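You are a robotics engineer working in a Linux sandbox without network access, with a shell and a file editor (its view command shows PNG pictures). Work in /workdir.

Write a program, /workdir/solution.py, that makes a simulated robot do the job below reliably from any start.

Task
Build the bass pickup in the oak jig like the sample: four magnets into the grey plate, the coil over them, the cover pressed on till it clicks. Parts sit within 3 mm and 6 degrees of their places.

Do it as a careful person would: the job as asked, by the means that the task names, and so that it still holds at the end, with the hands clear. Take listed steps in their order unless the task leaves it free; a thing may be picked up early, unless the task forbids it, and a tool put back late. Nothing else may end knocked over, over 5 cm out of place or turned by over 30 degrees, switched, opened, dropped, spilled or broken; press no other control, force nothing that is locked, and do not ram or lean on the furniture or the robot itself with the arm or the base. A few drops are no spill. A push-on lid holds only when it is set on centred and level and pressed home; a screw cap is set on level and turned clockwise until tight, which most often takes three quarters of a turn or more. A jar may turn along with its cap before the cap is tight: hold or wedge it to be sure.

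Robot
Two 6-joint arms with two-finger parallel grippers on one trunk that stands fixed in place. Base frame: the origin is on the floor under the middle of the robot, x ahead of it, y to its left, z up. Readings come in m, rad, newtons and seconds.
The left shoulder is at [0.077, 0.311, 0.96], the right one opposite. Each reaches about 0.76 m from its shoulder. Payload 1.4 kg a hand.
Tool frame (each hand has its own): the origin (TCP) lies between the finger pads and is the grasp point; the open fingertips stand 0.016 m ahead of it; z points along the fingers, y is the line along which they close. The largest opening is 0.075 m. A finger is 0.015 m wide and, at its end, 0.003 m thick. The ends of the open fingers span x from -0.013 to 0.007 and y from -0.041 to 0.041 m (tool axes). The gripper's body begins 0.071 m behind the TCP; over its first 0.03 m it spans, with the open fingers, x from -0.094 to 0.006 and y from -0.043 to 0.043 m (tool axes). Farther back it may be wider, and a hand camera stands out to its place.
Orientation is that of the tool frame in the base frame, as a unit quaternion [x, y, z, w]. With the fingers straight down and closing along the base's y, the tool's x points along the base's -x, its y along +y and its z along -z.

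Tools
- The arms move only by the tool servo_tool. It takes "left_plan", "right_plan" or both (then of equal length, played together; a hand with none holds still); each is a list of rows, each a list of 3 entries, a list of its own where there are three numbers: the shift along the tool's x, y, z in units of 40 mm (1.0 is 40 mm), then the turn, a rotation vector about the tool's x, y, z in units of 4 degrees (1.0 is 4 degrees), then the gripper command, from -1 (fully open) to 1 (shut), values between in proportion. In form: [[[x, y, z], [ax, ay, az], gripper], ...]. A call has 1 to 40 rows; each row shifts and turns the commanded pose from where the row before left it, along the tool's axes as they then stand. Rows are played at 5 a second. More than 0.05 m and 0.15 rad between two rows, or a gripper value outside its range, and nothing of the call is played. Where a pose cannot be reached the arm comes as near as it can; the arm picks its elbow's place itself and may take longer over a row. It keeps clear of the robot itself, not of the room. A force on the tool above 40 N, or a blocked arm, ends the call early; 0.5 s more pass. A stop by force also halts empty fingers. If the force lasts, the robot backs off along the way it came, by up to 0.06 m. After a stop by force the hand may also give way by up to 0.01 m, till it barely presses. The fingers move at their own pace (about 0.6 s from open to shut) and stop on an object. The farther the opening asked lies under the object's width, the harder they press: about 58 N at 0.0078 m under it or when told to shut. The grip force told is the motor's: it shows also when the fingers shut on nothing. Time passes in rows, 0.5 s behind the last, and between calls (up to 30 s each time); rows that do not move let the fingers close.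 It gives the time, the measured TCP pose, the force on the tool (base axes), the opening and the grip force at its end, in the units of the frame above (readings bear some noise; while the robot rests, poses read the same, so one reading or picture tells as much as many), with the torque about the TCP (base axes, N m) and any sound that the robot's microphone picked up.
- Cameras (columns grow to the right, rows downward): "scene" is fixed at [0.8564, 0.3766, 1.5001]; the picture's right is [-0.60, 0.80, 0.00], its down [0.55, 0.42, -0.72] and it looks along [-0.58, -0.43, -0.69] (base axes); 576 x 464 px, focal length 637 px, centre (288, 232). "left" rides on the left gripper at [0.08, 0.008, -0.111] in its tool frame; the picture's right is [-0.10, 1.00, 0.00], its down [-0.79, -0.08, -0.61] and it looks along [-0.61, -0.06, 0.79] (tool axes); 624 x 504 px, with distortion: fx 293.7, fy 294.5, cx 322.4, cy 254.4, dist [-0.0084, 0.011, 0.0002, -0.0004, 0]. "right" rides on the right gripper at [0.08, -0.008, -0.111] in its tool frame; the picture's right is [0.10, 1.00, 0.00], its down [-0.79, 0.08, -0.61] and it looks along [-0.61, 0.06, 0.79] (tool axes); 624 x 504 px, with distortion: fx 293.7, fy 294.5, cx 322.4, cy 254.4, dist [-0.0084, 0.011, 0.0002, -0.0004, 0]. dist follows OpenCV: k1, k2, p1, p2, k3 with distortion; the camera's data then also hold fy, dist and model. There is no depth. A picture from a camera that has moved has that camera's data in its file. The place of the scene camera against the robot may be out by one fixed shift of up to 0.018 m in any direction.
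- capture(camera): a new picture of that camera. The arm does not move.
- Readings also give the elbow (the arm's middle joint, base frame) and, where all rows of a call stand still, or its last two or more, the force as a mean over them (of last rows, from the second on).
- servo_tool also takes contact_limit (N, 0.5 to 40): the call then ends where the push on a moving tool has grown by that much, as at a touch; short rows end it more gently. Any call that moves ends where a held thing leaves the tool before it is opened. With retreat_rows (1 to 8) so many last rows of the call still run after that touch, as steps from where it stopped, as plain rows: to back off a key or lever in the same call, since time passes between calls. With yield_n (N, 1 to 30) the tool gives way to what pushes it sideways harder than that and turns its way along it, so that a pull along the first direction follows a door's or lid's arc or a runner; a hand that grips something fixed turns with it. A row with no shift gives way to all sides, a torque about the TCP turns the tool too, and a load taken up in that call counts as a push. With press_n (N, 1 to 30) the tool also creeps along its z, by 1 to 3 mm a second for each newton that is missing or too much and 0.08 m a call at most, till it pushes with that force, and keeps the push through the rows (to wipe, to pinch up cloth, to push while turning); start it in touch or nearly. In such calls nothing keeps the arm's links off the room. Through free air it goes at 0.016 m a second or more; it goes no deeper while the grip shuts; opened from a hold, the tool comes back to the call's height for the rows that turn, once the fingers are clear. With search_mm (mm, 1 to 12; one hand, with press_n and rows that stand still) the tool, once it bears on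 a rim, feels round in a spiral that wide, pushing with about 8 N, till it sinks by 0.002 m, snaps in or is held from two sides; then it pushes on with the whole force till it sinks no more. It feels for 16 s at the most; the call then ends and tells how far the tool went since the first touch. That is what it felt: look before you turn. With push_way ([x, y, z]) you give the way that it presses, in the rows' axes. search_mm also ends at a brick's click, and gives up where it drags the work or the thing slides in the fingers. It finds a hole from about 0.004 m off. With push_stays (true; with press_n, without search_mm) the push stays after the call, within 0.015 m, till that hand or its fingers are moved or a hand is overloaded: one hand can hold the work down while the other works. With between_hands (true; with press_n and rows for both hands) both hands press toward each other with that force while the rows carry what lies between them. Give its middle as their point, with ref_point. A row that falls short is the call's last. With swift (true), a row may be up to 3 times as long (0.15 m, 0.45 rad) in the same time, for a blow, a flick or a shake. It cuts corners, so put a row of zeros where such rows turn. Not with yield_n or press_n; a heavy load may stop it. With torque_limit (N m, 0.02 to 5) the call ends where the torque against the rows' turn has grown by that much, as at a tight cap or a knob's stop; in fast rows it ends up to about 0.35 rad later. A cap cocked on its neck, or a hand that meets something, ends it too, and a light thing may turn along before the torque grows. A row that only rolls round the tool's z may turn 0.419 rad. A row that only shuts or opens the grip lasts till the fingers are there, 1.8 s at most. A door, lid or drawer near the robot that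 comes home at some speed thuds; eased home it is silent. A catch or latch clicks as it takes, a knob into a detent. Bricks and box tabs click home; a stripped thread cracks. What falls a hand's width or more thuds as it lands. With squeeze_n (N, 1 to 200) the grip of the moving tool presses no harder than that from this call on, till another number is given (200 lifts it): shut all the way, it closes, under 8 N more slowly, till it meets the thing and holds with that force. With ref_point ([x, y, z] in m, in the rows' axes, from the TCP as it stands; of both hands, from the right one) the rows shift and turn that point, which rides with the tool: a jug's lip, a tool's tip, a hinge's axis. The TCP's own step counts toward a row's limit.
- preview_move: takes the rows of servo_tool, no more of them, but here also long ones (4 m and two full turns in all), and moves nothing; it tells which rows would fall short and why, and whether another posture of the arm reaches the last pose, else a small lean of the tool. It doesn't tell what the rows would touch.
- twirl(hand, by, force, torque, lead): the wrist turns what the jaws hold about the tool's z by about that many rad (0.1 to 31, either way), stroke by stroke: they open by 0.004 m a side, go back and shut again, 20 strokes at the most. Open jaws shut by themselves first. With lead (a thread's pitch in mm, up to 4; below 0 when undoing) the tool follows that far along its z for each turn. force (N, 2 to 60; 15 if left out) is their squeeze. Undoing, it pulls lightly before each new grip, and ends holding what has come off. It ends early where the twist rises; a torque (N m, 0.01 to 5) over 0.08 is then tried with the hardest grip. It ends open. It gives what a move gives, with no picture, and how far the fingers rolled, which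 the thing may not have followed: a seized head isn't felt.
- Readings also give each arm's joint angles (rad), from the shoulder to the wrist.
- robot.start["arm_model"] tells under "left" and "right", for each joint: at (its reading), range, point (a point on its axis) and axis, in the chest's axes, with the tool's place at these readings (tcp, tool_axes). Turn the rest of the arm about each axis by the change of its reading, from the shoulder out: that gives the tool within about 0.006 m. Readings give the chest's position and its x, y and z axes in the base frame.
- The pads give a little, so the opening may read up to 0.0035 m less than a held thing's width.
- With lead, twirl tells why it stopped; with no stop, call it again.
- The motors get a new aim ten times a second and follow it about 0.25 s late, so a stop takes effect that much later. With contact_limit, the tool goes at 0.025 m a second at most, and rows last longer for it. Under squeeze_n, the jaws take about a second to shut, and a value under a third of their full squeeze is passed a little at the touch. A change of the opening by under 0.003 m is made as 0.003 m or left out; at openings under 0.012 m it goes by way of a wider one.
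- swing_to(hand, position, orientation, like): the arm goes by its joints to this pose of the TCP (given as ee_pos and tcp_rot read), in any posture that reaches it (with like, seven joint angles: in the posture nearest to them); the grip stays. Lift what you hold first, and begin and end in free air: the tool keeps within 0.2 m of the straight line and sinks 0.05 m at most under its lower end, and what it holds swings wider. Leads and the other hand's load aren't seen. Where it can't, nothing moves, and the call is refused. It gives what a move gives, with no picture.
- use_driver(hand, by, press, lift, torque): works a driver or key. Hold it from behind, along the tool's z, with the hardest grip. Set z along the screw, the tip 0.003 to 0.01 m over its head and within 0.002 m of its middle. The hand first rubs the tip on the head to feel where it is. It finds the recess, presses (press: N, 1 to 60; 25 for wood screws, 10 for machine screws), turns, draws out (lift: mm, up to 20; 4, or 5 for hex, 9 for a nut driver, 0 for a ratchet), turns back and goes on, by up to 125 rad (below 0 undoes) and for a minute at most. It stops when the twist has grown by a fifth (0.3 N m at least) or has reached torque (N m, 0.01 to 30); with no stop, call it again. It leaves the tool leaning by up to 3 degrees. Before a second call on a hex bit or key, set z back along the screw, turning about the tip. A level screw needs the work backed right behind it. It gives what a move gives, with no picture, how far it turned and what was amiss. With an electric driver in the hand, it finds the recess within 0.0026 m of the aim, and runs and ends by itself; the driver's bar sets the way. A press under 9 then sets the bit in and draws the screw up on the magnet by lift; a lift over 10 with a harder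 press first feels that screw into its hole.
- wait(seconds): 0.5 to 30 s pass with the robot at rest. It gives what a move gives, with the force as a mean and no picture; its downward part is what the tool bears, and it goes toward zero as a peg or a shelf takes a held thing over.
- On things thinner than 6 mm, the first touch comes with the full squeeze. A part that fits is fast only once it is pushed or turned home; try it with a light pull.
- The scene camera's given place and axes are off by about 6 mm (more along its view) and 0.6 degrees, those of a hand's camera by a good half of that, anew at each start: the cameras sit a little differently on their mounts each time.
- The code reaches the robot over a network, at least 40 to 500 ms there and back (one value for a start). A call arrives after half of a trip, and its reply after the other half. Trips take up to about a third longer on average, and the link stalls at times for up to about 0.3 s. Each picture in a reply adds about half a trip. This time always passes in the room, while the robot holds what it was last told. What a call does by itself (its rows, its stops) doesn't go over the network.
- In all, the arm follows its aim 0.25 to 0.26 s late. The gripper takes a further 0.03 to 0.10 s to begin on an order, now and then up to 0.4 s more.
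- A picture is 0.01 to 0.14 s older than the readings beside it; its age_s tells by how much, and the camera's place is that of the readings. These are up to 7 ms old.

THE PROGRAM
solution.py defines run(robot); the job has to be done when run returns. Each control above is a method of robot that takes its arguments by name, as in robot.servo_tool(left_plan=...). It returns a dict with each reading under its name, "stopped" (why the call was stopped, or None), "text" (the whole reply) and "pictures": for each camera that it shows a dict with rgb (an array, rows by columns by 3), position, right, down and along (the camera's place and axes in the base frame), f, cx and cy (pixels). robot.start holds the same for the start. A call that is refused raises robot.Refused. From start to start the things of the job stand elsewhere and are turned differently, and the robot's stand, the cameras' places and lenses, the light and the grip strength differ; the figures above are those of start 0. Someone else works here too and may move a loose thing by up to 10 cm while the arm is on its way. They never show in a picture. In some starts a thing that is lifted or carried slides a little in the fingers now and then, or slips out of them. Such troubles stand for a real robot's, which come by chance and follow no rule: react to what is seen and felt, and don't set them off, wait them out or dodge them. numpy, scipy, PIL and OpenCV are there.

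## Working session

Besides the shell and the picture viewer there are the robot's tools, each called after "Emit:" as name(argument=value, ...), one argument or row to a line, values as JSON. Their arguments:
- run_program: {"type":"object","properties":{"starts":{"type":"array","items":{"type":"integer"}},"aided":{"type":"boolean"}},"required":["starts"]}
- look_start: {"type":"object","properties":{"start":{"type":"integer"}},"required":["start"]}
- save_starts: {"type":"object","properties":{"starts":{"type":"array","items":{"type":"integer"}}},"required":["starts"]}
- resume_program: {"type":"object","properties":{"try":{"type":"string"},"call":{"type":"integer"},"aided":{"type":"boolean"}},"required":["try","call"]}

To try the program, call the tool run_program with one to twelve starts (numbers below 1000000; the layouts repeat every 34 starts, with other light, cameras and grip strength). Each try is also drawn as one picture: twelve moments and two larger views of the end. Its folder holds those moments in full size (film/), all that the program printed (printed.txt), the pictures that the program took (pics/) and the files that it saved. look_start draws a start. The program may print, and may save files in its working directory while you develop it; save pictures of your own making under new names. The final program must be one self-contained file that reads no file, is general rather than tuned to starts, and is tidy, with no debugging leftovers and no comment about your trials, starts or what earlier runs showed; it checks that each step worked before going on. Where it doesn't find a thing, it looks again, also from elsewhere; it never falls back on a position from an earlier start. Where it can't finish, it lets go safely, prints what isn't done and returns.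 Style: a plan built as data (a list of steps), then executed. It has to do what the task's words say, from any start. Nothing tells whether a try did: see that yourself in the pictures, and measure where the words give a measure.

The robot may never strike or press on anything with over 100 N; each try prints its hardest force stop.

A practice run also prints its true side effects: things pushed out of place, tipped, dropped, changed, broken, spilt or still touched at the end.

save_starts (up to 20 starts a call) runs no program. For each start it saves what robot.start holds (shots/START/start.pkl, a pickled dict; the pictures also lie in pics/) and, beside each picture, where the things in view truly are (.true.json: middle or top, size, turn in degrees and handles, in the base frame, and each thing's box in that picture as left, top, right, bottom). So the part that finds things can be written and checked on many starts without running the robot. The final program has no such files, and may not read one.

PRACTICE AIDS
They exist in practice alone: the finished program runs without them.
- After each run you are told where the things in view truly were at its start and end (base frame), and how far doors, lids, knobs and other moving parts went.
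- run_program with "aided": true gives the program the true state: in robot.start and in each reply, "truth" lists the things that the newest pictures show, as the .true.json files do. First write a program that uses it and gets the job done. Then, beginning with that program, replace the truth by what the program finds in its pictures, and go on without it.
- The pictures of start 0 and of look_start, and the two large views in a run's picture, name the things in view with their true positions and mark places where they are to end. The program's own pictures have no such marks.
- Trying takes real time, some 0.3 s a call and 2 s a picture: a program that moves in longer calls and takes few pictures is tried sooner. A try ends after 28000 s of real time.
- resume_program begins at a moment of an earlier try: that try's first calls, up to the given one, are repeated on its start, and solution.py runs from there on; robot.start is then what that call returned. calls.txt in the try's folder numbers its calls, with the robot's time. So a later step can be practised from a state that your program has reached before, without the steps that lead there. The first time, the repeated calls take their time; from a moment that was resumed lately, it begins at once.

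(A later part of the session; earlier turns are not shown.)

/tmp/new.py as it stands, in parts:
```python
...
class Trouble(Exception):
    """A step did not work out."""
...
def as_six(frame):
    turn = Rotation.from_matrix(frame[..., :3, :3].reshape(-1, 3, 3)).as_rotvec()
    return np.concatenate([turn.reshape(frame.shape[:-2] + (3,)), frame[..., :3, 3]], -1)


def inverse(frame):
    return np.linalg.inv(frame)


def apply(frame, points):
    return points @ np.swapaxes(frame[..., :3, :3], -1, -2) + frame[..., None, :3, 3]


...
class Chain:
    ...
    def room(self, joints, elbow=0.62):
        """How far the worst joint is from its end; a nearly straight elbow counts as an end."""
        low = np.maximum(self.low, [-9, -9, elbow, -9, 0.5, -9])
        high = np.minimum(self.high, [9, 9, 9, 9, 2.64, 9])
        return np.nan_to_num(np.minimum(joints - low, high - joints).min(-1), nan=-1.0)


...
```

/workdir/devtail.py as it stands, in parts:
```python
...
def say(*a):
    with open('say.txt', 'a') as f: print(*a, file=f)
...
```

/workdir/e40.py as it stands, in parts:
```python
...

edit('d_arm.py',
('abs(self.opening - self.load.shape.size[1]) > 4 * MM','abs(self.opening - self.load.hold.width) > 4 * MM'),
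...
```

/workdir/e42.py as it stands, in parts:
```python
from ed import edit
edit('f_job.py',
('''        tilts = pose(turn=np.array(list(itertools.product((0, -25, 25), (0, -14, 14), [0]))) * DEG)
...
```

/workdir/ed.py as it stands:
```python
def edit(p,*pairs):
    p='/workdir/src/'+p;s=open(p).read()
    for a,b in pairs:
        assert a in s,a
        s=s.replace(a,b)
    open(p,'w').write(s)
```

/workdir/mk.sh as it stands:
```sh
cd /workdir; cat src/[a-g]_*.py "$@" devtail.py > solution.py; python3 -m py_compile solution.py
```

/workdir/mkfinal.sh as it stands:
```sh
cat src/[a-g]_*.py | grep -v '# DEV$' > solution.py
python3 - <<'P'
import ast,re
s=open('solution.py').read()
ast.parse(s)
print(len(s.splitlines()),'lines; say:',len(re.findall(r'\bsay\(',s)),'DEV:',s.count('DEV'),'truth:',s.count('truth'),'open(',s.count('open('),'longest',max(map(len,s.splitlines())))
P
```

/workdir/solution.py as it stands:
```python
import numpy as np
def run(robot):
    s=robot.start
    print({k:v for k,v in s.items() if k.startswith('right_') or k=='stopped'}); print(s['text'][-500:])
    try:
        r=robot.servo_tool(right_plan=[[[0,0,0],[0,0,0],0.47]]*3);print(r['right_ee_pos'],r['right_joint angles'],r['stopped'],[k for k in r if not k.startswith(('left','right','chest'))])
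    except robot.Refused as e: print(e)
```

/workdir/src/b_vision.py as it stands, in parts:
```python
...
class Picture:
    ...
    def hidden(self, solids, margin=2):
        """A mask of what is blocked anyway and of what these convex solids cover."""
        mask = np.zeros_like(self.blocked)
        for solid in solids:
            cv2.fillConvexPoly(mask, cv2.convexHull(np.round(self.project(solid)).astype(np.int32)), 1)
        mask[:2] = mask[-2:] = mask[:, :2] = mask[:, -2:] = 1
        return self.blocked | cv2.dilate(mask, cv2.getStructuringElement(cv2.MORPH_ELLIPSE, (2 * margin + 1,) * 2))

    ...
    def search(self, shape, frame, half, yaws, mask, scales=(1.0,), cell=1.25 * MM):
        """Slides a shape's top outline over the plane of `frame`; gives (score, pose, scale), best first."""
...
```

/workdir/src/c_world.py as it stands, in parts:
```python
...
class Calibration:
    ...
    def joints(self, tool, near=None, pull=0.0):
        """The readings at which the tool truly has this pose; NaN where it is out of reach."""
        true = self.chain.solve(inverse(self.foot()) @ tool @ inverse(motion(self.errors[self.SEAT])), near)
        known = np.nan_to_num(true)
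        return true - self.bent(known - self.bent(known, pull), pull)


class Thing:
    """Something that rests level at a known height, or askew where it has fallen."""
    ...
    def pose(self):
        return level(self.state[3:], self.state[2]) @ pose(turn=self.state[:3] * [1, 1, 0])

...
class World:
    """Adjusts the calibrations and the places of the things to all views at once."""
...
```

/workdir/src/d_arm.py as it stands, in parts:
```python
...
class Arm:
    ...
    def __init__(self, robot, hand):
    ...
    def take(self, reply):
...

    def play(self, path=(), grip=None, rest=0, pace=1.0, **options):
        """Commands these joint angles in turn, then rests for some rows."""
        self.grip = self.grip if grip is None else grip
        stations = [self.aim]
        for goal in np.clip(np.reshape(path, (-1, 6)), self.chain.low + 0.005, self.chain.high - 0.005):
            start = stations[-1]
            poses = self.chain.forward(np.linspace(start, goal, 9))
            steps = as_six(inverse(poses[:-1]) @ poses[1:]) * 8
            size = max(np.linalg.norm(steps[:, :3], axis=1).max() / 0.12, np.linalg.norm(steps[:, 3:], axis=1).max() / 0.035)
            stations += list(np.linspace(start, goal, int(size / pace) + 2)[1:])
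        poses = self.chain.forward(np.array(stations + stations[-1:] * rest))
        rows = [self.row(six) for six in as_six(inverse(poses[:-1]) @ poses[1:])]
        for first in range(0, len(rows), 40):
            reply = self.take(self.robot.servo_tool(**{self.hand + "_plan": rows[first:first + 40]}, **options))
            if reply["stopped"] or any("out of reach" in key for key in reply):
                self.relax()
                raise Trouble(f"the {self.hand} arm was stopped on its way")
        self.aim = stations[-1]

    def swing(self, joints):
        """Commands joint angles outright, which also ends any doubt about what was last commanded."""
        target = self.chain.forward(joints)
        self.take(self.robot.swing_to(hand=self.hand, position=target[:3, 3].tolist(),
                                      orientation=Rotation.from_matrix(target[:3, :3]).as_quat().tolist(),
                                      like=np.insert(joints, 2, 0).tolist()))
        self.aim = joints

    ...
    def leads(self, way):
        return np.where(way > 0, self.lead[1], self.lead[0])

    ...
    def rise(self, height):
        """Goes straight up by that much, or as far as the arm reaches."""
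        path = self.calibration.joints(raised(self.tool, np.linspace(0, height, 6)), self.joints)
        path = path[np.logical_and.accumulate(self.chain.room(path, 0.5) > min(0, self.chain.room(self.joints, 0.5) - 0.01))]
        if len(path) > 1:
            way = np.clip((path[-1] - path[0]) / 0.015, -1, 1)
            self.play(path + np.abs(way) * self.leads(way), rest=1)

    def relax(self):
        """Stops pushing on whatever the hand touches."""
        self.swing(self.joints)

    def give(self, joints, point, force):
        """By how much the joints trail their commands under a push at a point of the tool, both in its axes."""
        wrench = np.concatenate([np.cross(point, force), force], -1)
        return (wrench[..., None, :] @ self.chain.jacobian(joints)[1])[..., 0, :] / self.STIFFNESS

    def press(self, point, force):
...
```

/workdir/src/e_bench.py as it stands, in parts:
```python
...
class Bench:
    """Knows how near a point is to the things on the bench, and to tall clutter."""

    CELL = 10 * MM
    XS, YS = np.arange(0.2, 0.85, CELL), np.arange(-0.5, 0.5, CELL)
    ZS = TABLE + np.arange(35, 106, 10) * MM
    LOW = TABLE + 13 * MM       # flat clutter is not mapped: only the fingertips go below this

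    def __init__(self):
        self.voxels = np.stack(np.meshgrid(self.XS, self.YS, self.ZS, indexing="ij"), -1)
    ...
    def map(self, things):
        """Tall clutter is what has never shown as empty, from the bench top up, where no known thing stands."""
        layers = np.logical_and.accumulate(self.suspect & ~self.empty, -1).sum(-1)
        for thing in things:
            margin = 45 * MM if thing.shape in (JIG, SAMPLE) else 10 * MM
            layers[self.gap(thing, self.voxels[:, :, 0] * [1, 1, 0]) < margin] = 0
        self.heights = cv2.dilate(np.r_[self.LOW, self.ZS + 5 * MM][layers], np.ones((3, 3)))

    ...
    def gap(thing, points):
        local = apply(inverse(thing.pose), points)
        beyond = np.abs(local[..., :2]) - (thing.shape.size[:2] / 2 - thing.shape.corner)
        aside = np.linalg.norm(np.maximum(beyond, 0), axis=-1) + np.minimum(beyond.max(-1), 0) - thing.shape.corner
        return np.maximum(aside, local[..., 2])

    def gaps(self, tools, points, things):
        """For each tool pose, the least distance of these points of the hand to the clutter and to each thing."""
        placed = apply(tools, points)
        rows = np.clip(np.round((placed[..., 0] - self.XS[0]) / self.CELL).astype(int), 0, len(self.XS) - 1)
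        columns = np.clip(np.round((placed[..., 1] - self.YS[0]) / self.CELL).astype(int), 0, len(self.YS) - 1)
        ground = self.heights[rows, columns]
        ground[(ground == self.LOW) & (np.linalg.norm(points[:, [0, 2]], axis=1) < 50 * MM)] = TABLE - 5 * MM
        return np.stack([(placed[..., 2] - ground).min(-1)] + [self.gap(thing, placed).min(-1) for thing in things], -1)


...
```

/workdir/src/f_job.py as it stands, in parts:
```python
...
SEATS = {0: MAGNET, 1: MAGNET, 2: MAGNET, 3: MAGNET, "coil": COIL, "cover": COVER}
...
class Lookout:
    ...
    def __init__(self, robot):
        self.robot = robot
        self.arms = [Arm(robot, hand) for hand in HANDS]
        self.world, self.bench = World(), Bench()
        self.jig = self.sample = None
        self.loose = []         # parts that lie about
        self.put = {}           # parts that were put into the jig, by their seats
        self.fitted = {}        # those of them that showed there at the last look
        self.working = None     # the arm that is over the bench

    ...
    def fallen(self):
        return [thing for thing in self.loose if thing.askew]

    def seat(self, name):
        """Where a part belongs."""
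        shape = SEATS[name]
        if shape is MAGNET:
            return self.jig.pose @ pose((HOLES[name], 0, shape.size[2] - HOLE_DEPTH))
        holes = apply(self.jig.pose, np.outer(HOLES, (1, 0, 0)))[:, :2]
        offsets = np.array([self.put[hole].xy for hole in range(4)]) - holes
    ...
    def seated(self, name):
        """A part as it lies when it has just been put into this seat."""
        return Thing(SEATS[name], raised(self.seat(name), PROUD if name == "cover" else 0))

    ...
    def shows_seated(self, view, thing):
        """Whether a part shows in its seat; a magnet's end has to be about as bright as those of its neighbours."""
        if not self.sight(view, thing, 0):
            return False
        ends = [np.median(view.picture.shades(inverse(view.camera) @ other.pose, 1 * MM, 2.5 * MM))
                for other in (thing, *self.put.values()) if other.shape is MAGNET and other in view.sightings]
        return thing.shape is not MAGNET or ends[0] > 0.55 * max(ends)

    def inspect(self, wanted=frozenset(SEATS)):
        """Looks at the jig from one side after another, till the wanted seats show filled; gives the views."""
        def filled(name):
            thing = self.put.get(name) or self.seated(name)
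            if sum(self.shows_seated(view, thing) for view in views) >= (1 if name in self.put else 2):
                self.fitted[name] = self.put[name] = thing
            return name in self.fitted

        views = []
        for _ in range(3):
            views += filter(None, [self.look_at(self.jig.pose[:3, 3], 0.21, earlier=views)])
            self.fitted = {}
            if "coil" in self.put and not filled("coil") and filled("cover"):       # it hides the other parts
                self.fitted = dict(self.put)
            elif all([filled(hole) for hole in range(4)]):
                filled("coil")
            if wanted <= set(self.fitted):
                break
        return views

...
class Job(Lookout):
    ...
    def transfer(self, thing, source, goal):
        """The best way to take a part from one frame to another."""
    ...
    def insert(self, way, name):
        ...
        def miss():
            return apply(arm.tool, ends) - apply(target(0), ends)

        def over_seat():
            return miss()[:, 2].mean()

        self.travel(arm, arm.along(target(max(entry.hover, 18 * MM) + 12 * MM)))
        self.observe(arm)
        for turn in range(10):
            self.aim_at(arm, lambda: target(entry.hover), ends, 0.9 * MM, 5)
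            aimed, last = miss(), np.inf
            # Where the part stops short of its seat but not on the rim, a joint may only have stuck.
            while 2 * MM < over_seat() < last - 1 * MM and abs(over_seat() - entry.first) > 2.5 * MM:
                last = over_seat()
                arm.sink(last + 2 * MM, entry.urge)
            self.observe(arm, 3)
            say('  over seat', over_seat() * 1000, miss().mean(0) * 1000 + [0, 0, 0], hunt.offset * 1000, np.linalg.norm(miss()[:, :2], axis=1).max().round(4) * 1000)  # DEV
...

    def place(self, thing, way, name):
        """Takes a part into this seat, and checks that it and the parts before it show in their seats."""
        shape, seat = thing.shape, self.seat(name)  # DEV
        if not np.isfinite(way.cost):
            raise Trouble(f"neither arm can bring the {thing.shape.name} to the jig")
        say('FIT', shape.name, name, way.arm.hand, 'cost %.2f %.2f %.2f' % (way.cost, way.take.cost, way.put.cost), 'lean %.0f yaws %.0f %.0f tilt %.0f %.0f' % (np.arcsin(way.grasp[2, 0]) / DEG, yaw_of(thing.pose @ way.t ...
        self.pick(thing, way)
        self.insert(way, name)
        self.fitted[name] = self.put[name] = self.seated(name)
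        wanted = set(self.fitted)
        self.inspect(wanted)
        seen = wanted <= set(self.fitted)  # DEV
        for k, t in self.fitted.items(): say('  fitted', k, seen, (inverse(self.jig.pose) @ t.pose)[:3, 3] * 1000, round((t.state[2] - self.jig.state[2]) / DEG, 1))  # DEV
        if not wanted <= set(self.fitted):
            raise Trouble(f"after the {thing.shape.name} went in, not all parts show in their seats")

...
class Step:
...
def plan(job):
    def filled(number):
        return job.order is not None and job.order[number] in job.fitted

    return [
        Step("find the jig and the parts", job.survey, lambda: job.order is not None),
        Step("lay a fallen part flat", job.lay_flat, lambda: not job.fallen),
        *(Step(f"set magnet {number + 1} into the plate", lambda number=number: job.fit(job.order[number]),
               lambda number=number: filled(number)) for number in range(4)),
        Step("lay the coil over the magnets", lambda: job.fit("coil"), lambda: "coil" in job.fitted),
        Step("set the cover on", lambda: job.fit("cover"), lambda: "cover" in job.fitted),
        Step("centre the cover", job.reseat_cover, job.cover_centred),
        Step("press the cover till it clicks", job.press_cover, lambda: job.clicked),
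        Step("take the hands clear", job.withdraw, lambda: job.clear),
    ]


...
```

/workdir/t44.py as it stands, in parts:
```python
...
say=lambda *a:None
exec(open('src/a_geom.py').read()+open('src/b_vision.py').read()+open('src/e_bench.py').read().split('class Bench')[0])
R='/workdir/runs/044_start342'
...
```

```bash
cd /workdir && cat src/b_vision.py src/c_world.py
```

```text
# ---------------------------------------------------------------- shapes and pictures

GREY, BLUE, WARM, TINT = range(4)


@dataclass
class Edge:
    """A line of points where one of these colour channels steps along the normals: up (sign 1), down or either way."""
    points: np.ndarray
    normals: np.ndarray
    channels: list
    sign: int
    slant: tuple = (-99, 99)    # it shows to rays that cross it outward by so much for each unit that they fall


def rounded(length, width, radius, z=0.0, x=0.0, step=3 * MM):
    """Points and outward normals round a level rectangle with round corners."""
    points, normals = [], []
    half = np.array([length, width]) / 2 - radius
    for quarter, corner in enumerate(half * [[1, 1], [-1, 1], [-1, -1], [1, -1]]):
        count = max(4, int(2 * radius / step)) if radius > 3.5 * MM else 0
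        for angle in (quarter + (np.arange(count) + 0.5) / max(count, 1)) * np.pi / 2:
            normals.append([np.cos(angle), np.sin(angle)])
            points.append(corner)
        normal = np.array([-np.sin(quarter * np.pi / 2), np.cos(quarter * np.pi / 2)])
        side = 2 * half[quarter % 2]
        count = int(side / step)
        for run in (np.arange(count) + 0.5) / max(count, 1) * side:
            normals.append(normal)
            points.append(corner + run * np.array([-normal[1], normal[0]]))
    normals = np.pad(normals, ((0, 0), (0, 1)))
    return np.pad(points, ((0, 0), (0, 1))) + radius * normals + [x, 0, z], normals


def circles(diameter, places=(0,), heights=(0,), step=3 * MM):
    rings = [rounded(diameter, diameter, diameter / 2, z, x, step) for x in places for z in heights]
    return np.vstack([ring[0] for ring in rings]), np.vstack([ring[1] for ring in rings])


class Shape:
    """A kind of thing.  Its frame lies in the middle of its top, x along its length, z up."""

    def __init__(self, name, size, corner, proof, edges):
        self.name, self.size, self.corner = name, np.array(size), corner
        self.proof = proof      # the share of its outline that has to show where it is expected
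        self.round = size[0] == size[1]
        counts = [len(edge.points) for edge in edges]
        self.points = np.vstack([edge.points for edge in edges])
        self.normals = np.vstack([edge.normals for edge in edges])
        self.edges = edges
        self.line = np.repeat(range(len(edges)), counts)
        self.sign = np.repeat([edge.sign for edge in edges], counts)
        self.uses = np.repeat([np.isin(range(4), edge.channels) for edge in edges], counts, axis=0)
        self.slant = np.repeat([edge.slant for edge in edges], counts, axis=0).T
        self.shell = np.vstack([rounded(size[0], size[1], corner, z)[0] for z in (0, -size[2])])
        self.doubt = np.array([0.003 if self.round else 0.015] * 3 + [2 * MM] * 3)      # of a first guess at its pose


JIG = Shape("jig", (130 * MM, 56 * MM, 21 * MM), 3 * MM, 0.62, [
    Edge(*circles(10.2 * MM, HOLES), [GREY], 1),
    Edge(*rounded(96 * MM, 34 * MM, 3 * MM), [BLUE], -1),
    Edge(*rounded(130 * MM, 56 * MM, 3 * MM, -7.3 * MM, step=4 * MM), [WARM], -1, (0, 0.9)),
    Edge(*rounded(130 * MM, 56 * MM, 3 * MM, -20.5 * MM, step=4 * MM), [WARM], -1, (-99, 0))])
SAMPLE = Shape("sample", (98 * MM, 38 * MM, 29 * MM), 3 * MM, 0.62, [
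    Edge(*circles(9.2 * MM, HOLES), [GREY], -1)])
MAGNET = Shape("magnet", (9.5 * MM, 9.5 * MM, 21 * MM), 4.75 * MM, 0.5, [
    Edge(*circles(9.3 * MM, heights=[-0.7 * MM], step=1.5 * MM), [GREY, TINT], -1)])
COIL = Shape("coil", (85 * MM, 25 * MM, 12 * MM), 10 * MM, 0.62, [
    Edge(*rounded(85 * MM, 25 * MM, 10 * MM), [BLUE], -1),
    Edge(*rounded(68 * MM, 11 * MM, 4 * MM), [BLUE], 1)])
COVER = Shape("cover", (92 * MM, 31 * MM, 15.5 * MM), 4 * MM, 0.62, [
    Edge(*circles(10.4 * MM, HOLES), [GREY], 1),
    Edge(*rounded(92 * MM, 31 * MM, 4 * MM, step=5 * MM), [GREY], 0, (0, 99)),
    Edge(*rounded(92 * MM, 31 * MM, 4 * MM, -15.5 * MM, step=5 * MM), [GREY], 0, (-99, 0))])
COVER_IN_JIG = Shape("cover", COVER.size, COVER.corner, 0.5, [
    Edge(*circles(11.2 * MM, HOLES), [GREY], 1),
    Edge(*rounded(92 * MM, 31 * MM, 4 * MM, step=4 * MM), [GREY, WARM], 1, (0, 99)),
    Edge(*rounded(92 * MM, 31 * MM, 4 * MM, -15.5 * MM, step=4 * MM), [GREY, WARM], 1, (-99, 0))])
COVER_PLAY = pose(np.array(list(itertools.product((0, -3, 3), (0, -2, 2), [0]))) * MM)     # where it may lie, from its seat

# Corners of one finger in the tool frame with the hand shut, and the lines that its camera sees of it.
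FINGER = np.array([[6.15, 2.65, 15.86], [6.41, 7.43, -11.91], [6.85, 26.95, -59.9],
                   [4.81, 0.22, 16.39], [-8.83, -0.31, 11.37], [-44.02, 1.76, -28.8]]) * MM
FINGER_LINES = ((0, 1, 8), (1, 2, 16), (3, 0, 2), (4, 3, 3), (5, 4, 16))
FINGER_ROOT = np.array([[7, 0, -66], [7, 38, -66], [-60, 0, -60], [-60, 30, -60]]) * MM
PALM_ROW = 365              # below this row a hand camera sees only its own gripper


def fingers(opening):
    """The outline of both fingers as the camera on that hand sees it."""
    points, normals = [], []
    for side, (a, b, count) in itertools.product((1, -1), FINGER_LINES):
        start, end = (FINGER[[a, b]] + [0, opening / 2, 0]) * [1, side, 1]
        share = np.linspace(0.12, 0.88, count) if count > 2 else np.array([0.4, 0.6])
        normal = side * np.cross(end - start, start - [0.08, 0, -0.111])
        points.append(start + np.outer(share, end - start))
        normals.append(np.tile(normal / np.linalg.norm(normal), (count, 1)))
    return Shape("fingers", (WIDE, WIDE / 2, WIDE), 0, 0.55, [Edge(np.vstack(points), np.vstack(normals), [BLUE], 1)])


@dataclass
class Sighting:
    """A shape fitted in a picture.  Moving it by a small motion m misfits by slope @ m + misfit."""
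    pose: np.ndarray        # in the camera's frame
    slope: np.ndarray
    misfit: np.ndarray
    seen: float             # share of the outline that was in view
    found: float            # share of that which showed where it should


class Picture:
    """One camera picture with its lens.  All points are given in the camera's frame."""

    def __init__(self, data):
        self.rgb = data["rgb"]
        self.focal = np.array([data["f"], data.get("fy", data["f"])])
        self.centre = np.array([data["cx"], data["cy"]])
        self.bend = np.array(data.get("dist", np.zeros(5)))
        axes = np.array([data["right"], data["down"], data["along"]]).T
        self.told = pose(data["position"], Rotation.from_matrix(axes).as_rotvec())
        self.blocked = np.zeros(self.rgb.shape[:2], np.uint8)

    @property
    @functools.lru_cache(maxsize=3)
    def channels(self):
        red, green, blue = cv2.split(self.rgb.astype(np.float32))
        return np.dstack([(red + green + blue) / 3, blue, red - blue, 100 * (red + 20) / (blue + 20)])

    def project(self, points):
        depth = np.maximum(points[..., 2], 0.01)
        x, y = points[..., 0] / depth, points[..., 1] / depth
        k1, k2, p1, p2, k3 = self.bend
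        r2 = np.minimum(x * x + y * y, 4)
        gain = 1 + r2 * (k1 + r2 * (k2 + r2 * k3))
        return np.stack([x * gain + 2 * p1 * x * y + p2 * (r2 + 2 * x * x),
                         y * gain + 2 * p2 * x * y + p1 * (r2 + 2 * y * y)], -1) * self.focal + self.centre

    @staticmethod
    def sample(image, pixels, outside=0, blend=cv2.INTER_LINEAR):
        flat = pixels.reshape(-1, pixels.shape[-2], 2).astype(np.float32)
        return cv2.remap(image, flat, None, blend, borderValue=outside).reshape(pixels.shape[:-1] + image.shape[2:])

    def hidden(self, solids, margin=2):
        """A mask of what is blocked anyway and of what these convex solids cover."""
        mask = np.zeros_like(self.blocked)
        for solid in solids:
            cv2.fillConvexPoly(mask, cv2.convexHull(np.round(self.project(solid)).astype(np.int32)), 1)
        mask[:2] = mask[-2:] = mask[:, :2] = mask[:, -2:] = 1
        return self.blocked | cv2.dilate(mask, cv2.getStructuringElement(cv2.MORPH_ELLIPSE, (2 * margin + 1,) * 2))

    def outline(self, shape, frame, mask):
        """Pixels and pixel normals of a shape's edge points, which of them face the camera and which are in view."""
        points = apply(frame, shape.points)
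        normals = shape.normals @ frame[:3, :3].T
        along = np.cross(points if shape.name == "fingers" else frame[:3, 2], normals)
        pixels = self.project(points)
        run = self.project(points + 1e-4 * along) - pixels
        across = run[:, ::-1] * [1, -1] / np.maximum(np.linalg.norm(run, axis=1, keepdims=True), 1e-12)
        across *= np.sign(np.sum((self.project(points + 1e-4 * normals) - pixels) * across, 1, keepdims=True))
        slant = np.sum(points * normals, 1) / np.maximum(np.abs(points @ frame[:3, 2]), 0.01)
        facing = (slant > shape.slant[0]) & (slant < shape.slant[1])
        return pixels, across, facing, facing & (self.sample(mask, pixels, 1, cv2.INTER_NEAREST) == 0)

    def steps(self, shape, pixels, across, reach):
        """How far along each normal the expected step lies, and its height."""
        run = np.arange(-reach - 1.5, reach + 1.51, 0.5)
        strip = (pixels[:, None] + run[:, None] * across[:, None]
                 + np.multiply.outer([-1, 0, 1], across[:, None, ::-1] * [1, -1]))
        profile = self.sample(self.channels, strip, 0, cv2.INTER_CUBIC).mean(0)
        rise = (profile[:, 4:] + profile[:, 3:-1] - profile[:, 1:-3] - profile[:, :-4]) / 3
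        sign = shape.sign[:, None, None]
        rise = np.where(sign == 0, np.abs(rise), sign * rise)
        rise = np.where(shape.uses[:, None], rise, -np.inf).max(-1)
        peak = (rise[:, 1:-1] >= rise[:, :-2]) & (rise[:, 1:-1] >= rise[:, 2:])
        best = (rise[:, 1:-1] * peak * np.exp(-0.5 * (run[3:-3] / reach) ** 2)).argmax(1)
        rows = np.arange(len(best))
        before, top, after = (rise[rows, best + i] for i in range(3))
        offset = run[best + 3] + 0.5 * np.clip(0.5 * (before - after) / np.minimum(before - 2 * top + after, -1e-6), -1, 1)
        return offset, top * peak[rows, best]

    def fit(self, shape, frame, doubt, mask, reach=4.0, faint=4.0):
        """Fits a shape's outline, starting from a pose that is good to about `doubt` (a six-vector)."""
        lines = np.eye(shape.line.max() + 1)[shape.line]
        nudges = motion(1e-5 * np.eye(6))
        start, widths = frame, np.zeros(lines.shape[1])
        for span in np.geomspace(reach, 1.5, 4):
            pixels, across, facing, visible = self.outline(shape, frame, mask)
            offset, height = self.steps(shape, pixels, across, np.ceil(span))
            used = visible & (height > faint)
            if used.sum() < 6:
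                return Sighting(start, np.zeros((6, 6)), np.zeros(6), visible.sum() / facing.sum(), 0.0)
            moved = self.project(apply(frame @ nudges, shape.points))
            slope = np.c_[np.sum((moved - pixels) * across, -1).T / 1e-5, lines][used]
            firm = 1 / np.r_[doubt, np.full(len(widths), 0.4)]
            strayed = np.r_[as_six(inverse(start) @ frame), 0 * widths]
            change = np.r_[np.zeros(6), widths]
            for scale in span * np.array([1, 0.5, 0.3, 0.2, 0.2]):
                weight = 1 / np.hypot(1, (slope @ change - offset[used]) / scale) / max(0.45, span / 3)
                change = np.linalg.lstsq(np.vstack([slope * weight[:, None], np.diag(firm)]),
                                         np.r_[offset[used] * weight, -strayed * firm], rcond=None)[0]
            frame, widths = frame @ motion(change[:6]), change[6:]
        misfit = slope @ change - offset[used]
        system = np.vstack([np.c_[slope[:, 6:], slope[:, :6], misfit] * weight[:, None],
                            np.c_[np.diag(firm[6:]), np.zeros((len(widths), 6)), widths * firm[6:]]])
        reduced = np.linalg.qr(system, mode="r")[len(widths):len(widths) + 6, len(widths):]
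        return Sighting(frame, reduced[:, :6], reduced[:, 6], visible.sum() / facing.sum(),
                        np.sum(np.abs(misfit) < 0.6) / visible.sum())

    def shades(self, frame, *radii):
        """The brightness on rings round the origin of a frame."""
        rings = apply(frame, np.multiply.outer(radii, circles(10 * MM)[1]))
        return self.sample(self.channels, self.project(rings))[..., GREY]

    def bright_disc(self, frame):
        """Whether an evenly bright spot lies here on an evenly darker ground, as a magnet's end does on the bench."""
        inner, outer = self.shades(frame, 1 * MM, 2.5 * MM), self.shades(frame, 7.5 * MM, 10 * MM)
        step = np.median(inner) - np.median(outer)
        return step > 0.2 * np.median(outer) and np.percentile(inner, 10) - np.percentile(outer, 90) > 0.65 * step

    def search(self, shape, frame, half, yaws, mask, scales=(1.0,), cell=1.25 * MM):
        """Slides a shape's top outline over the plane of `frame`; gives (score, pose, scale), best first."""
        pad = int(0.6 * shape.size[0] / cell) + 3
        xs, ys = (np.arange(-n, n + 1) * cell for n in np.round(np.array(half) / cell).astype(int) + pad)
        pixels = self.project(apply(frame, np.stack(np.broadcast_arrays(xs, ys[:, None], 0.0), -1)))
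        free = 1 - self.sample(mask, pixels, 1, cv2.INTER_NEAREST).astype(np.float32)
        if not free.any():
            return []
        top = np.flatnonzero((shape.points[:, 2] > -1 * MM) & (shape.sign != 0))
        plan = self.sample(self.channels, pixels)
        bearings = np.arange(16, dtype=np.float32)[:, None, None] * np.float32(np.pi / 8)
        fits = {}
        for channel in np.flatnonzero(shape.uses[top].any(0)):
            flat = cv2.GaussianBlur(np.log(plan[..., channel] + 20), (0, 0), 0.8)
            dx, dy = cv2.Sobel(flat, -1, 1, 0) / 8, cv2.Sobel(flat, -1, 0, 1) / 8
            size = np.hypot(dx, dy)
            cosine = (dx * np.cos(bearings) + dy * np.sin(bearings)) / (size + 1e-6)
            fits[channel] = cosine * cosine * cosine * (size / (size + 0.025) * free)
        slopes = {line: np.max([fits[channel] for channel in shape.edges[line].channels], 0)
                  for line in set(shape.line[top])}
        best = np.zeros((len(ys) - 2 * pad, len(xs) - 2 * pad), np.float32)
        choice = np.zeros(best.shape, int)
        options = list(itertools.product(yaws, scales))
        for index, (yaw, scale) in enumerate(options):
            turn = level((0, 0, 0), yaw)
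            cells = np.round(apply(turn, shape.points[top])[:, :2] * scale / cell).astype(int) + pad
            normals = apply(turn, shape.normals[top]) * shape.sign[top, None]
            ways = np.round(np.arctan2(normals[:, 1], normals[:, 0]) * 8 / np.pi).astype(int) % 16
            total, count = np.zeros_like(best), np.zeros_like(best)
            for (column, row), way, line in zip(cells, ways, shape.line[top]):
                window = np.s_[row:row + best.shape[0], column:column + best.shape[1]]
                total += slopes[line][way][window]
                count += free[window]
            total /= np.maximum(count, 0.7 * len(top))
            choice[total > best] = index
            best = np.maximum(best, total)
        peaks = np.argwhere((best > 0.25) & (best == cv2.dilate(best, np.ones((9, 9)))))
        found = [(best[row, column], frame @ level((xs[column + pad], ys[row + pad], 0), options[choice[row, column]][0]),
                  options[choice[row, column]][1]) for row, column in peaks]
        return sorted(found, key=lambda entry: -entry[0])


# ---------------------------------------------------------------- what is known of the arms and the parts

class Calibration:
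    """How the true pose of one hand follows from its joint readings."""

    # Joint zeros, sag of the three lifting joints, play in the joints, the arm's foot, the tool's seat.
    ZERO, SAG, PLAY, FOOT, SEAT = np.s_[0:6], np.s_[6:9], np.s_[9:15], np.s_[15:21], np.s_[21:27]
    USUAL = np.r_[np.zeros(6), -0.015, -0.06, -0.08, np.array([2.8, 1.1, 0, 0, 1.6, 0]) * 1e-3, np.zeros(12)]
    DOUBT = np.r_[[0.04] * 6, 0.02, 0.035, 0.05, [0.001] * 6, [0.004] * 3, [2 * MM] * 3, [0.005] * 3, [1.5 * MM] * 3]

    def __init__(self, chain, mount):
        self.chain = chain
        self.mount = mount      # the camera in the tool frame
        self.errors = self.USUAL.copy()

    def levers(self, joints):
        """How much the wrist rises for a turn of each lifting joint."""
        tool, slope = self.chain.jacobian(joints)
        moves = adjoint(pose((0.043, 0, 0.13))) @ slope
        return (tool[..., None, 2, :3] @ moves[..., 3:, 1:4])[..., 0, :]

    def bent(self, joints, pull):
        change = self.errors[self.ZERO] + self.errors[self.PLAY] * pull + 0 * joints
        change[..., 1:4] += self.errors[self.SAG] * self.levers(joints)
        return change

    def foot(self):
        origin = pose(self.chain.points[0])
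        return origin @ motion(self.errors[self.FOOT]) @ inverse(origin)

    def tool(self, joints, pull=0.0):
        return self.foot() @ self.chain.forward(joints + self.bent(joints, pull)) @ motion(self.errors[self.SEAT])

    def slope(self, joints, pull):
        """The tool's motion in its own axes for a change of each error."""
        tool, turns = self.chain.jacobian(joints + self.bent(joints, pull))
        return np.concatenate([turns, turns[..., 1:4] * self.levers(joints)[..., None, :], turns * pull[..., None, :],
                               adjoint(inverse(tool) @ pose(self.chain.points[0])), np.eye(6) + 0 * turns], -1)

    def joints(self, tool, near=None, pull=0.0):
        """The readings at which the tool truly has this pose; NaN where it is out of reach."""
        true = self.chain.solve(inverse(self.foot()) @ tool @ inverse(motion(self.errors[self.SEAT])), near)
        known = np.nan_to_num(true)
        return true - self.bent(known - self.bent(known, pull), pull)


class Thing:
    """Something that rests level at a known height, or askew where it has fallen."""

    def __init__(self, shape, frame, askew=False):
        self.shape, self.askew = shape, askew
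        tilt = as_six(level((0, 0, 0), -yaw_of(frame)) @ frame)[:2] if askew else (0, 0)
        self.state = np.r_[tilt, yaw_of(frame), frame[:3, 3]]       # roll, pitch, yaw, x, y, z
        self.free = np.s_[:] if askew else np.s_[2:5]               # those of them that are measured

    @property
    def xy(self):
        return self.state[3:5]

    @property
    def top(self):
        return self.state[5]

    @property
    def pose(self):
        return level(self.state[3:], self.state[2]) @ pose(turn=self.state[:3] * [1, 1, 0])

    def slope(self):
        """Its motion in its own axes for a change of each measured part of its state."""
        slope = adjoint(inverse(self.pose) @ pose(self.state[3:]))
        slope[:, :2] = np.eye(6, 2)
        return slope[:, self.free]


class View:
    """A picture of a hand camera, the readings at that time, and the things measured in it."""

    def __init__(self, picture, calibration, joints, pull, loose=1.0):
        self.picture, self.calibration, self.joints, self.pull = picture, calibration, joints, pull
        self.stray = np.zeros(6)    # what the calibration does not explain of this one pose
        self.doubt = loose * np.array([0.0015] * 3 + [0.4 * MM] * 3)
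        self.sightings = {}
        self.hints = {}             # by shape, what a search of the whole picture gave

    @property
    def tool(self):
        return self.calibration.tool(self.joints, self.pull) @ motion(self.stray)

    @property
    def camera(self):
        return self.tool @ self.calibration.mount


class World:
    """Adjusts the calibrations and the places of the things to all views at once."""

    FIRST, LATEST = 12, 36      # how many of the first and of the latest views are kept
    ALIKE = 6                   # and how many from one posture

    def __init__(self):
        self.views = []
        self.cost = 0.0

    def adjust(self, rounds=3):
        views = [view for view in self.views if view.sightings]
        arms = list(dict.fromkeys(view.calibration for view in views))
        things = list(dict.fromkeys(thing for view in views for thing in view.sightings))
        blocks = ([(arm, arm.errors, arm.USUAL, arm.DOUBT) for arm in arms]
                  + [(thing, thing.state[thing.free], thing.state[thing.free].copy(),
                      np.r_[1, 1, 0.01 if thing.shape.round else 1, 1, 1, 1][thing.free]) for thing in things]
                  + [(view, view.stray, 0, view.doubt) for view in views])
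        ends = np.cumsum([0] + [len(block[1]) for block in blocks])
        span = {block[0]: np.arange(a, b) for block, a, b in zip(blocks, ends, ends[1:])}
        firm = 1 / np.concatenate([block[3] for block in blocks] or [[]])
        for _ in range(rounds if views else 0):
            strayed = np.concatenate([values - usual for _, values, usual, _ in blocks]) * firm
            matrix, pressure, cost = np.diag(firm ** 2), strayed * firm, strayed @ strayed
            frames, freedoms = {thing: thing.pose for thing in things}, {thing: thing.slope() for thing in things}
            for arm in arms:
                own = [view for view in views if view.calibration is arm]
                joints, pull, stray = (np.array(part) for part in zip(*((v.joints, v.pull, v.stray) for v in own)))
                tools, slopes = arm.tool(joints, pull) @ motion(stray), arm.slope(joints, pull)
                index, seen, sights = zip(*((i, *entry) for i, v in enumerate(own) for entry in v.sightings.items()))
                in_tool = inverse(tools[list(index)]) @ np.array([frames[thing] for thing in seen])
                misses = as_six(inverse(arm.mount @ np.array([sight.pose for sight in sights])) @ in_tool)
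                for i, thing, sight, miss, by_tool in zip(index, seen, sights, misses, -adjoint(inverse(in_tool))):
                    rows = sight.slope @ np.c_[by_tool @ slopes[i], freedoms[thing], by_tool]
                    misfit = sight.slope @ miss + sight.misfit
                    columns = np.r_[span[arm], span[thing], span[own[i]]]
                    matrix[np.ix_(columns, columns)] += rows.T @ rows
                    pressure[columns] += rows.T @ misfit
                    cost += misfit @ misfit
            step = -np.linalg.solve(matrix, pressure)
            self.cost = cost + step @ pressure
            for owner, values, _, _ in blocks:
                values += step[span[owner]]
            if np.abs(step).max() < 0.002:
                break

    def accept(self, view, thing, sighting, limit=40.0):
        """Takes a sighting in, unless it is a weak one that contradicts the others."""
        if view not in self.views:
            self.views.append(view)
            later = self.views[self.FIRST:]
            alike = [other for other in later
                     if other.calibration is view.calibration and np.abs(other.joints - view.joints).max() < 0.07]
            if len(alike) > self.ALIKE or len(later) > self.LATEST:
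                self.views.remove((alike if len(alike) > self.ALIKE else later)[0])
                self.adjust()
        before, state, doubt = self.cost, thing.state.copy(), view.doubt
        earlier = {other: other.sightings[thing] for other in self.views if thing in other.sightings}
        anchored = any(other.shape is JIG for other in view.sightings)
        vague = sighting.slope * [0.02, 0.006, 0.002, 0.1 * MM, 0.1 * MM, 0.5 * MM]     # the shapes are not exact
        soften = np.linalg.inv(np.linalg.cholesky(np.eye(6) + vague @ vague.T))
        view.sightings[thing] = replace(sighting, slope=soften @ sighting.slope, misfit=soften @ sighting.misfit)
        self.adjust(5)
        if self.cost > before + limit and (sighting.found > 0.85 or sighting.found * sighting.seen > 0.6):
            say('       contradiction', thing.shape.name, anchored, round(self.cost - before))  # DEV
            if anchored:        # the part has been nudged
                for other in earlier:
                    del other.sightings[thing]
            else:               # the arm has strayed more than usual
                view.doubt = 4 * doubt
            self.adjust(5)
        if self.cost < before + limit:
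            return True
        del view.sightings[thing]
        for other, old in earlier.items():
            other.sightings[thing] = old
        view.stray[:], thing.state[:], view.doubt, self.cost = 0, state, doubt, before
        self.adjust(5)
        return False
```

```bash
cd /workdir && cat x6.py devtail.py ed.py rp2.sh t43.py; cat drp.sh
```

```text
# ======== DEV drop test
RETRIES = 14
_insert = Job.insert
DROPS = [3]
def insert(self, way, name):
    arm = way.arm
    if name == 'coil' and DROPS[0] > 0:
        DROPS[0] -= 1
        rng = np.random.default_rng(int(abs(self.robot.start['left_ee_pos'][0]) * 1e4) * 7 + DROPS[0])
        toward = np.sign((inverse(self.jig.pose) @ [0, 0, 0, 1])[1])
        for _ in range(20):
            off = level((rng.uniform(-30, 30) * MM, toward * rng.uniform(0, 30) * MM, rng.uniform(19, 40) * MM), rng.uniform(-20, 20) * DEG)
            goal = arm.calibration.joints(self.seat(name) @ off @ way.put.turn @ inverse(arm.load.seat))
            if arm.chain.room(goal) > 0.03: break
        self.travel(arm, goal)
        say('DROP', off[:3, 3] * 1000, yaw_of(off) / DEG)
        arm.play(grip=60 * MM, rest=4)
    return _insert(self, way, name)
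Job.insert = insert

# ======== DEV ONLY
import pickle, traceback
np.set_printoptions(precision=2, suppress=True, linewidth=220)
def say(*a):
    with open('say.txt', 'a') as f: print(*a, file=f)
class Tap:
    def __init__(s, robot): s._r = robot; s.start = robot.start; s.Refused = robot.Refused; s.log = []; s.f = open("log.stream", "wb"); pickle.dump(robot.start, s.f); s.known = set(); s.first = set()
    def __getattr__(s, name):
        def call(**kw):
            try: r = getattr(s._r, name)(**kw)
            except s.Refused as e:
                s.log.append(pickle.dump((name, kw, "Refused: %s" % e), s.f)); say('   REFUSED', name, e); raise
            s.log.append(pickle.dump((name, kw, r), s.f)); s.f.flush()
            if name != 'capture':
                h = kw.get('hand') or ('left' if 'left_plan' in kw else 'right')
                extra = [k + ': ' + str(v) for k, v in r.items() if k not in ('text', 'truth', 'pictures', 'stopped', 'time') and not k.startswith(('left_', 'right_', 'chest')) and 'allow a turn' not in k]
                say('   #%d t=%.1f %s %s' % (len(s.log), r.get('time', -1), name[:5], h[0]), len(kw.get(h + '_plan', [])), {k: (np.round(np.array(v, float), 2).tolist()) for k, v in kw.items() if k not in ('left_plan', 'right_plan', 'hand', 'position', 'orientation', 'like')} or '',
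                    r.get(h + '_ee_pos'), 'F', r.get(h + '_force'), 'op', r.get(h + '_opening'), r.get(h + '_gripper_force'), (r.get('stopped') or '')[:70], *[e[:80] for e in extra])
            else: say('   #%d capture %s' % (len(s.log), kw['camera']))
            now = {'%s %s y%d t%d' % (t['name'].split()[-1], [round(c * 1000) for c in t['centre']], t['yaw'], t['tilt']) for t in r.get('truth', []) if t['name'] in ('rod magnet', 'copper coil', 'black pickup cover', 'grey bobbin plate')}
            if name == 'capture' and now - s.known: say('     TRUE', *sorted(now - s.known)); s.known = {k for k in s.known if k in now or len(s.log) < 25} | now | s.first; s.first |= now if len(s.log) < 25 else set()
            return r
        return call
_accept = World.accept
def accept(self, view, thing, sighting, *a):
    c = self.cost; pre = as_six(inverse(sighting.pose) @ inverse(view.camera) @ thing.pose) * 1000
    ok = _accept(self, view, thing, sighting, *a)
    say('      ', thing.shape.name, 'seen %.2f found %.2f' % (sighting.seen, sighting.found), 'ok' if ok else 'REJECTED', 'dc %.1f' % (self.cost - c), pre.round(1), (thing.state * [57.3, 57.3, 57.3, 1000, 1000, 1000])[thing.free].round(1))
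    return ok
World.accept = accept
_run = run
def run(robot):
    tap = Tap(robot)
    try: _run(tap)
    except Exception: say(traceback.format_exc()); print(traceback.format_exc()[-90:])
def edit(p,*pairs):
    p='/workdir/src/'+p;s=open(p).read()
    for a,b in pairs:
        assert a in s,a
        s=s.replace(a,b)
    open(p,'w').write(s)
#!/bin/sh
cd /workdir
for d in runs/$1_start*; do
  echo "${d##*start}: snap $(grep -c 'heard: snap' $d/say.txt) maxcost $(grep '^FIT' $d/say.txt | sed 's/.*cost //' | cut -d' ' -f1 | sort -g | tail -1) relay $(grep -c '^relay' $d/say.txt) off $(grep 'cover off' $d/say.txt | awk '{printf "%.1f ",$3}') press $(grep '  press ' $d/say.txt | tail -1 | cut -d' ' -f4) $(grep '^TROUBLE\|Error' $d/say.txt | cut -c9- | tr '\n' ';')"
done
python3 t28.py $1
import glob,json,os,sys
say=lambda *a:None
exec(open('src/a_geom.py').read()+open('src/b_vision.py').read())
np.set_printoptions(precision=1,suppress=True,linewidth=200)
R='/workdir/runs/044_start342'
F=sorted(glob.glob(R+'/pics/*.png'),key=lambda f:int(os.path.basename(f).split('_')[0]))[3:]
C=[int(l.split()[0]) for l in open(R+'/calls.txt') if 'capture' in l]
M=dict(zip(C,F))
for c in [c for c in C if any(a<=c<=b for a,b in eval(sys.argv[1]))]:
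    d=json.load(open(M[c][:-3]+'json'));d['rgb']=cv2.imread(M[c])[...,::-1];p=Picture(d);p.blocked[PALM_ROW:]=1;mask=p.hidden([])
    r=p.search(JIG,inverse(p.told)@level((0.535,0,PLATE),np.pi/2),(0.06,0.06),np.arange(-9,10,3)*DEG,mask,np.arange(0.85,1.16,0.04))
    if not r: continue
    _,f,s=r[0];f[:3,3]/=s;j=p.fit(JIG,f,np.array([0.05]*3+[5*MM]*3),mask,5)
    if j.found<0.5 or np.linalg.norm(j.pose[:3,3])>0.27: continue
    out=[]
    for h in HOLES:
        best=max((p.fit(MAGNET,j.pose@pose((h+a*MM,b*MM,16*MM)),np.array([0.003]*3+[2*MM,2*MM,0.1*MM]),mask) for a in (0,-2,2) for b in (0,-2,2)),key=lambda s:s.found)
        out.append('%s f%.2f'%(((inverse(j.pose)@best.pose)[:2,3]-[h,0])*1000,best.found))
    print(c,M[c].split('_')[-1][0],'%.2f'%j.found,*out)
for d in runs/$1_*; do echo == $d; awk '/^DROP/{d=1;t=1;print;next} t&&/TRUE coil/{print;t=0;next} d&&/^(askew|relay|TROUBLE|FIT co|hints coil|Trace)/{print}' $d/say.txt | grep -v 'not in the fingers' | sed 's/\(\.[0-9][0-9]\)[0-9]*/\1/g' | cut -c1-${2:-130}; done
```

```bash
cd /workdir && cp -r src old/src_044 && grep -n "options)\|\*\*options\|play(.*=" src/*.py | cut -c1-170 && cat > e43.py <<'E'
from ed import edit
edit('d_arm.py',
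('''    def play(self, path=(), grip=None, rest=0, pace=1.0, **options):
        """Commands these joint angles in turn, then rests for some rows."""
        self.grip = self.grip if grip is None else grip
        stations = [self.aim]
''','''    def send(self, path, rest, pace=1.0):
        """Commands these joint angles in turn, then rests for some rows; tells whether all of it was played."""
        stations = [self.aim]
'''),
('''            reply = self.take(self.robot.servo_tool(**{self.hand + "_plan": rows[first:first + 40]}, **options))
            if reply["stopped"] or any("out of reach" in key for key in reply):
                self.relax()
                raise Trouble(f"the {self.hand} arm was stopped on its way")
        self.aim = stations[-1]
''','''            reply = self.take(self.robot.servo_tool(**{self.hand + "_plan": rows[first:first + 40]}))
            if reply["stopped"] or any("out of reach" in key for key in reply):
                return False
        self.aim = stations[-1]
        return True

    def play(self, path=(), grip=None, rest=0, pace=1.0):
        self.grip = self.grip if grip is None else grip
        if not self.send(path, rest, pace):
            self.relax()
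            raise Trouble(f"the {self.hand} arm was stopped on its way")
'''),
('''        """Stops pushing on whatever the hand touches."""
        self.swing(self.joints)
''','''        """Stops pushing on whatever the hand touches."""
        try:
            self.swing(self.joints)
        except self.robot.Refused:      # it is too near the robot's body, so it goes back to where it came from
            origin, self.aim = self.aim, self.joints
            self.send([origin], rest=2)
            self.swing(self.joints)
'''))
edit('e_bench.py',
('''    """Knows how near a point is to the things on the bench, and to tall clutter."""''',
 '''    """Knows how near a point is to the things on the bench, to tall clutter and to the robot's shoulders."""'''),
('''    def __init__(self):
        self.voxels''','''    def __init__(self, shoulder):
        self.shoulder = np.abs(shoulder[:2])
        self.voxels'''),
('''        return np.stack([(placed[..., 2] - ground).min(-1)] + [self.gap(thing, placed).min(-1) for thing in things], -1)
''','''        clear = np.minimum(placed[..., 2] - ground, np.linalg.norm(np.abs(placed[..., :2]) - self.shoulder, axis=-1) - 0.07)
        return np.stack([clear.min(-1)] + [self.gap(thing, placed).min(-1) for thing in things], -1)
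'''))
edit('f_job.py',
('World(), Bench()','World(), Bench(self.arms[0].chain.points[0])'),
('''        return [thing for thing in self.loose if thing.askew]
''','''        return [thing for thing in self.loose if thing.askew]

    @property
    def cocked(self):
        """The holes in which a magnet leans so far that the coil would not go over it."""
        holes = [] if "coil" in self.fitted else list(self.fitted)
        return [hole for hole in holes if np.linalg.norm(self.fitted[hole].xy - self.seat(hole)[:2, 3]) > 2.2 * MM]
'''),
('''    def inspect(self, wanted''','''    def guesses(self, name, views):
        """Where the part for this seat may be: where it was put, and for a magnet wherever its end has leant to since."""
        yield self.put.get(name) or self.seated(name)
        if name in self.put and SEATS[name] is MAGNET:
            ends = [Thing(MAGNET, view.camera @ frame) for view in views for _, frame, _ in view.picture.search(
                MAGNET, inverse(view.camera) @ self.seat(name), (8 * MM, 8 * MM), [0], view.picture.hidden([]))[:1]]
            yield from (one for one, other in itertools.combinations(ends, 2) if np.linalg.norm(one.xy - other.xy) < 2 * MM)

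    def inspect(self, wanted'''),
('''            thing = self.put.get(name) or self.seated(name)
            if sum(self.shows_seated(view, thing) for view in views) >= (1 if name in self.put else 2):
                self.fitted[name] = self.put[name] = thing
            return name in self.fitted
''','''            for thing in self.guesses(name, views):
                if sum(self.shows_seated(view, thing) for view in views) >= (1 if thing is self.put.get(name) else 2):
                    self.fitted[name] = self.put[name] = thing
                    return True
            return False
'''),
('for turn in range(10):','for turn in range(6):'),
('''    def place(self, thing, way, name):''','''    def straighten(self):
        """Draws a magnet that leans out of its hole, and sets it in anew."""
        hole = self.cocked[0]
        magnet, seat = self.fitted[hole], self.seat(hole)
        foot = apply(inverse(magnet.pose) @ seat, np.array([[0, 0, -MAGNET.size[2]]]))[0]
        lean = pose(turn=np.cross(foot / np.linalg.norm(foot), (0, 0, 1)))
        say('STRAIGHTEN', hole, foot * 1000, as_six(lean)[:3] / DEG)  # DEV
        self.bench.map(self.things)
        way = self.transfer(magnet, magnet.pose @ lean, seat)
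        way.take.turn = lean @ way.take.turn
        self.place(magnet, way, hole)

    def place(self, thing, way, name):'''),
('''        *(Step(f"set magnet''','''        Step("stand a leaning magnet upright", job.straighten, lambda: not job.cocked),
        *(Step(f"set magnet'''))
E
python3 e43.py && sh mkfinal.sh && grep -h '  over seat' runs/04[0235]*/say.txt | wc -l && python3 - <<'P'
import glob,collections
c=collections.Counter()
for f in glob.glob('/workdir/runs/0[34]*/say.txt'):
    n=0;k=None
    for l in open(f):
        if l.startswith('FIT'):
            if k: c[k,n]+=1
            k=l.split()[1];n=0
        elif l.startswith('  over seat'): n+=1
    if k: c[k,n]+=1
print(sorted(c.items()))
P
```

```text
src/b_vision.py:244:        for index, (yaw, scale) in enumerate(options):
src/d_arm.py:50:    def play(self, path=(), grip=None, rest=0, pace=1.0, **options):
src/d_arm.py:63:            reply = self.take(self.robot.servo_tool(**{self.hand + "_plan": rows[first:first + 40]}, **options))
src/d_arm.py:91:        self.play([path[0] + self.leads(-self.way) - self.way * slack], rest=1)
src/d_arm.py:92:        self.play(path + self.leads(self.way), rest=2)
src/d_arm.py:101:            self.play([aim + joints - path[0]], rest=1)
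src/d_arm.py:118:            self.play(path + np.abs(way) * self.leads(way), rest=1)
src/d_arm.py:132:        self.play(np.linspace(self.aim, goal, 5)[1:], rest=3)
src/f_job.py:73:        arm.play(path, grip, rest=2)
src/f_job.py:445:        arm.play(grip=0, rest=5)
src/f_job.py:456:        arm.play(grip=opening, rest=4)
src/f_job.py:629:            arm.play([arm.joints], pace=0.4, rest=1)
src/f_job.py:643:                arm.play(grip=max(arm.opening, 20 * MM), rest=4)
1667 lines; say: 0 DEV: 0 truth: 0 open( 0 longest 125
240
[(('coil', 0), 25), (('coil', 1), 42), (('coil', 2), 26), (('coil', 3), 3), (('coil', 4), 8), (('coil', 8), 1), (('cover', 0), 6), (('cover', 1), 62), (('cover', 2), 18), (('cover', 3), 3), (('cover', 4), 1), (('cover', 5), 2), (('cover', 6), 1), (('cover', 8), 3), (('cover', 10), 2), (('magnet', 0), 14), (('magnet', 1), 260), (('magnet', 2), 64), (('magnet', 3), 18), (('magnet', 4), 10), (('magnet', 5), 1), (('magnet', 7), 1), (('magnet', 8), 1), (('magnet', 10), 1)]
```

```bash
cd /workdir && cat > x7.py <<'E'
# ======== DEV cock test
RETRIES = 8
_release = Job.release
COCKS = [0]
def release(self, arm, opening):
    load = arm.load
    if load.shape is MAGNET and (arm.tool @ load.seat)[2, 3] > PLATE + 10 * MM:
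        COCKS[0] += 1
        if COCKS[0] in (2, 4, 6):
            rng = np.random.default_rng(int(abs(self.robot.start['left_ee_pos'][0]) * 1e4) * 7 + COCKS[0])
            foot = (arm.tool @ load.seat @ [0, 0, -19 * MM, 1])[:3]
            for _ in range(30):
                a = rng.uniform(0, 2 * np.pi)
                axis = np.array([np.cos(a), np.sin(a), 0])
                tools = np.array([pose(foot - [0, 0, 1.5 * MM * s], axis * s * 17 * DEG) @ pose(-foot) @ arm.tool for s in np.linspace(0, 1, 6)])
                path = arm.calibration.joints(tools, arm.joints)
                if arm.chain.room(path).min() > 0.03: break
            way = np.clip((path[-1] - path[0]) / 0.015, -1, 1)
            say('COCK', axis)
            arm.play(path + np.abs(way) * arm.leads(way), rest=2)
            arm.load = None
            arm.play(grip=opening, rest=4)
            arm.rise(30 * MM)
            return
    return _release(self, arm, opening)
Job.release = release
E
sh mk.sh x7.py && cp solution.py old/sol_047.py
```

```text
(no output)
```

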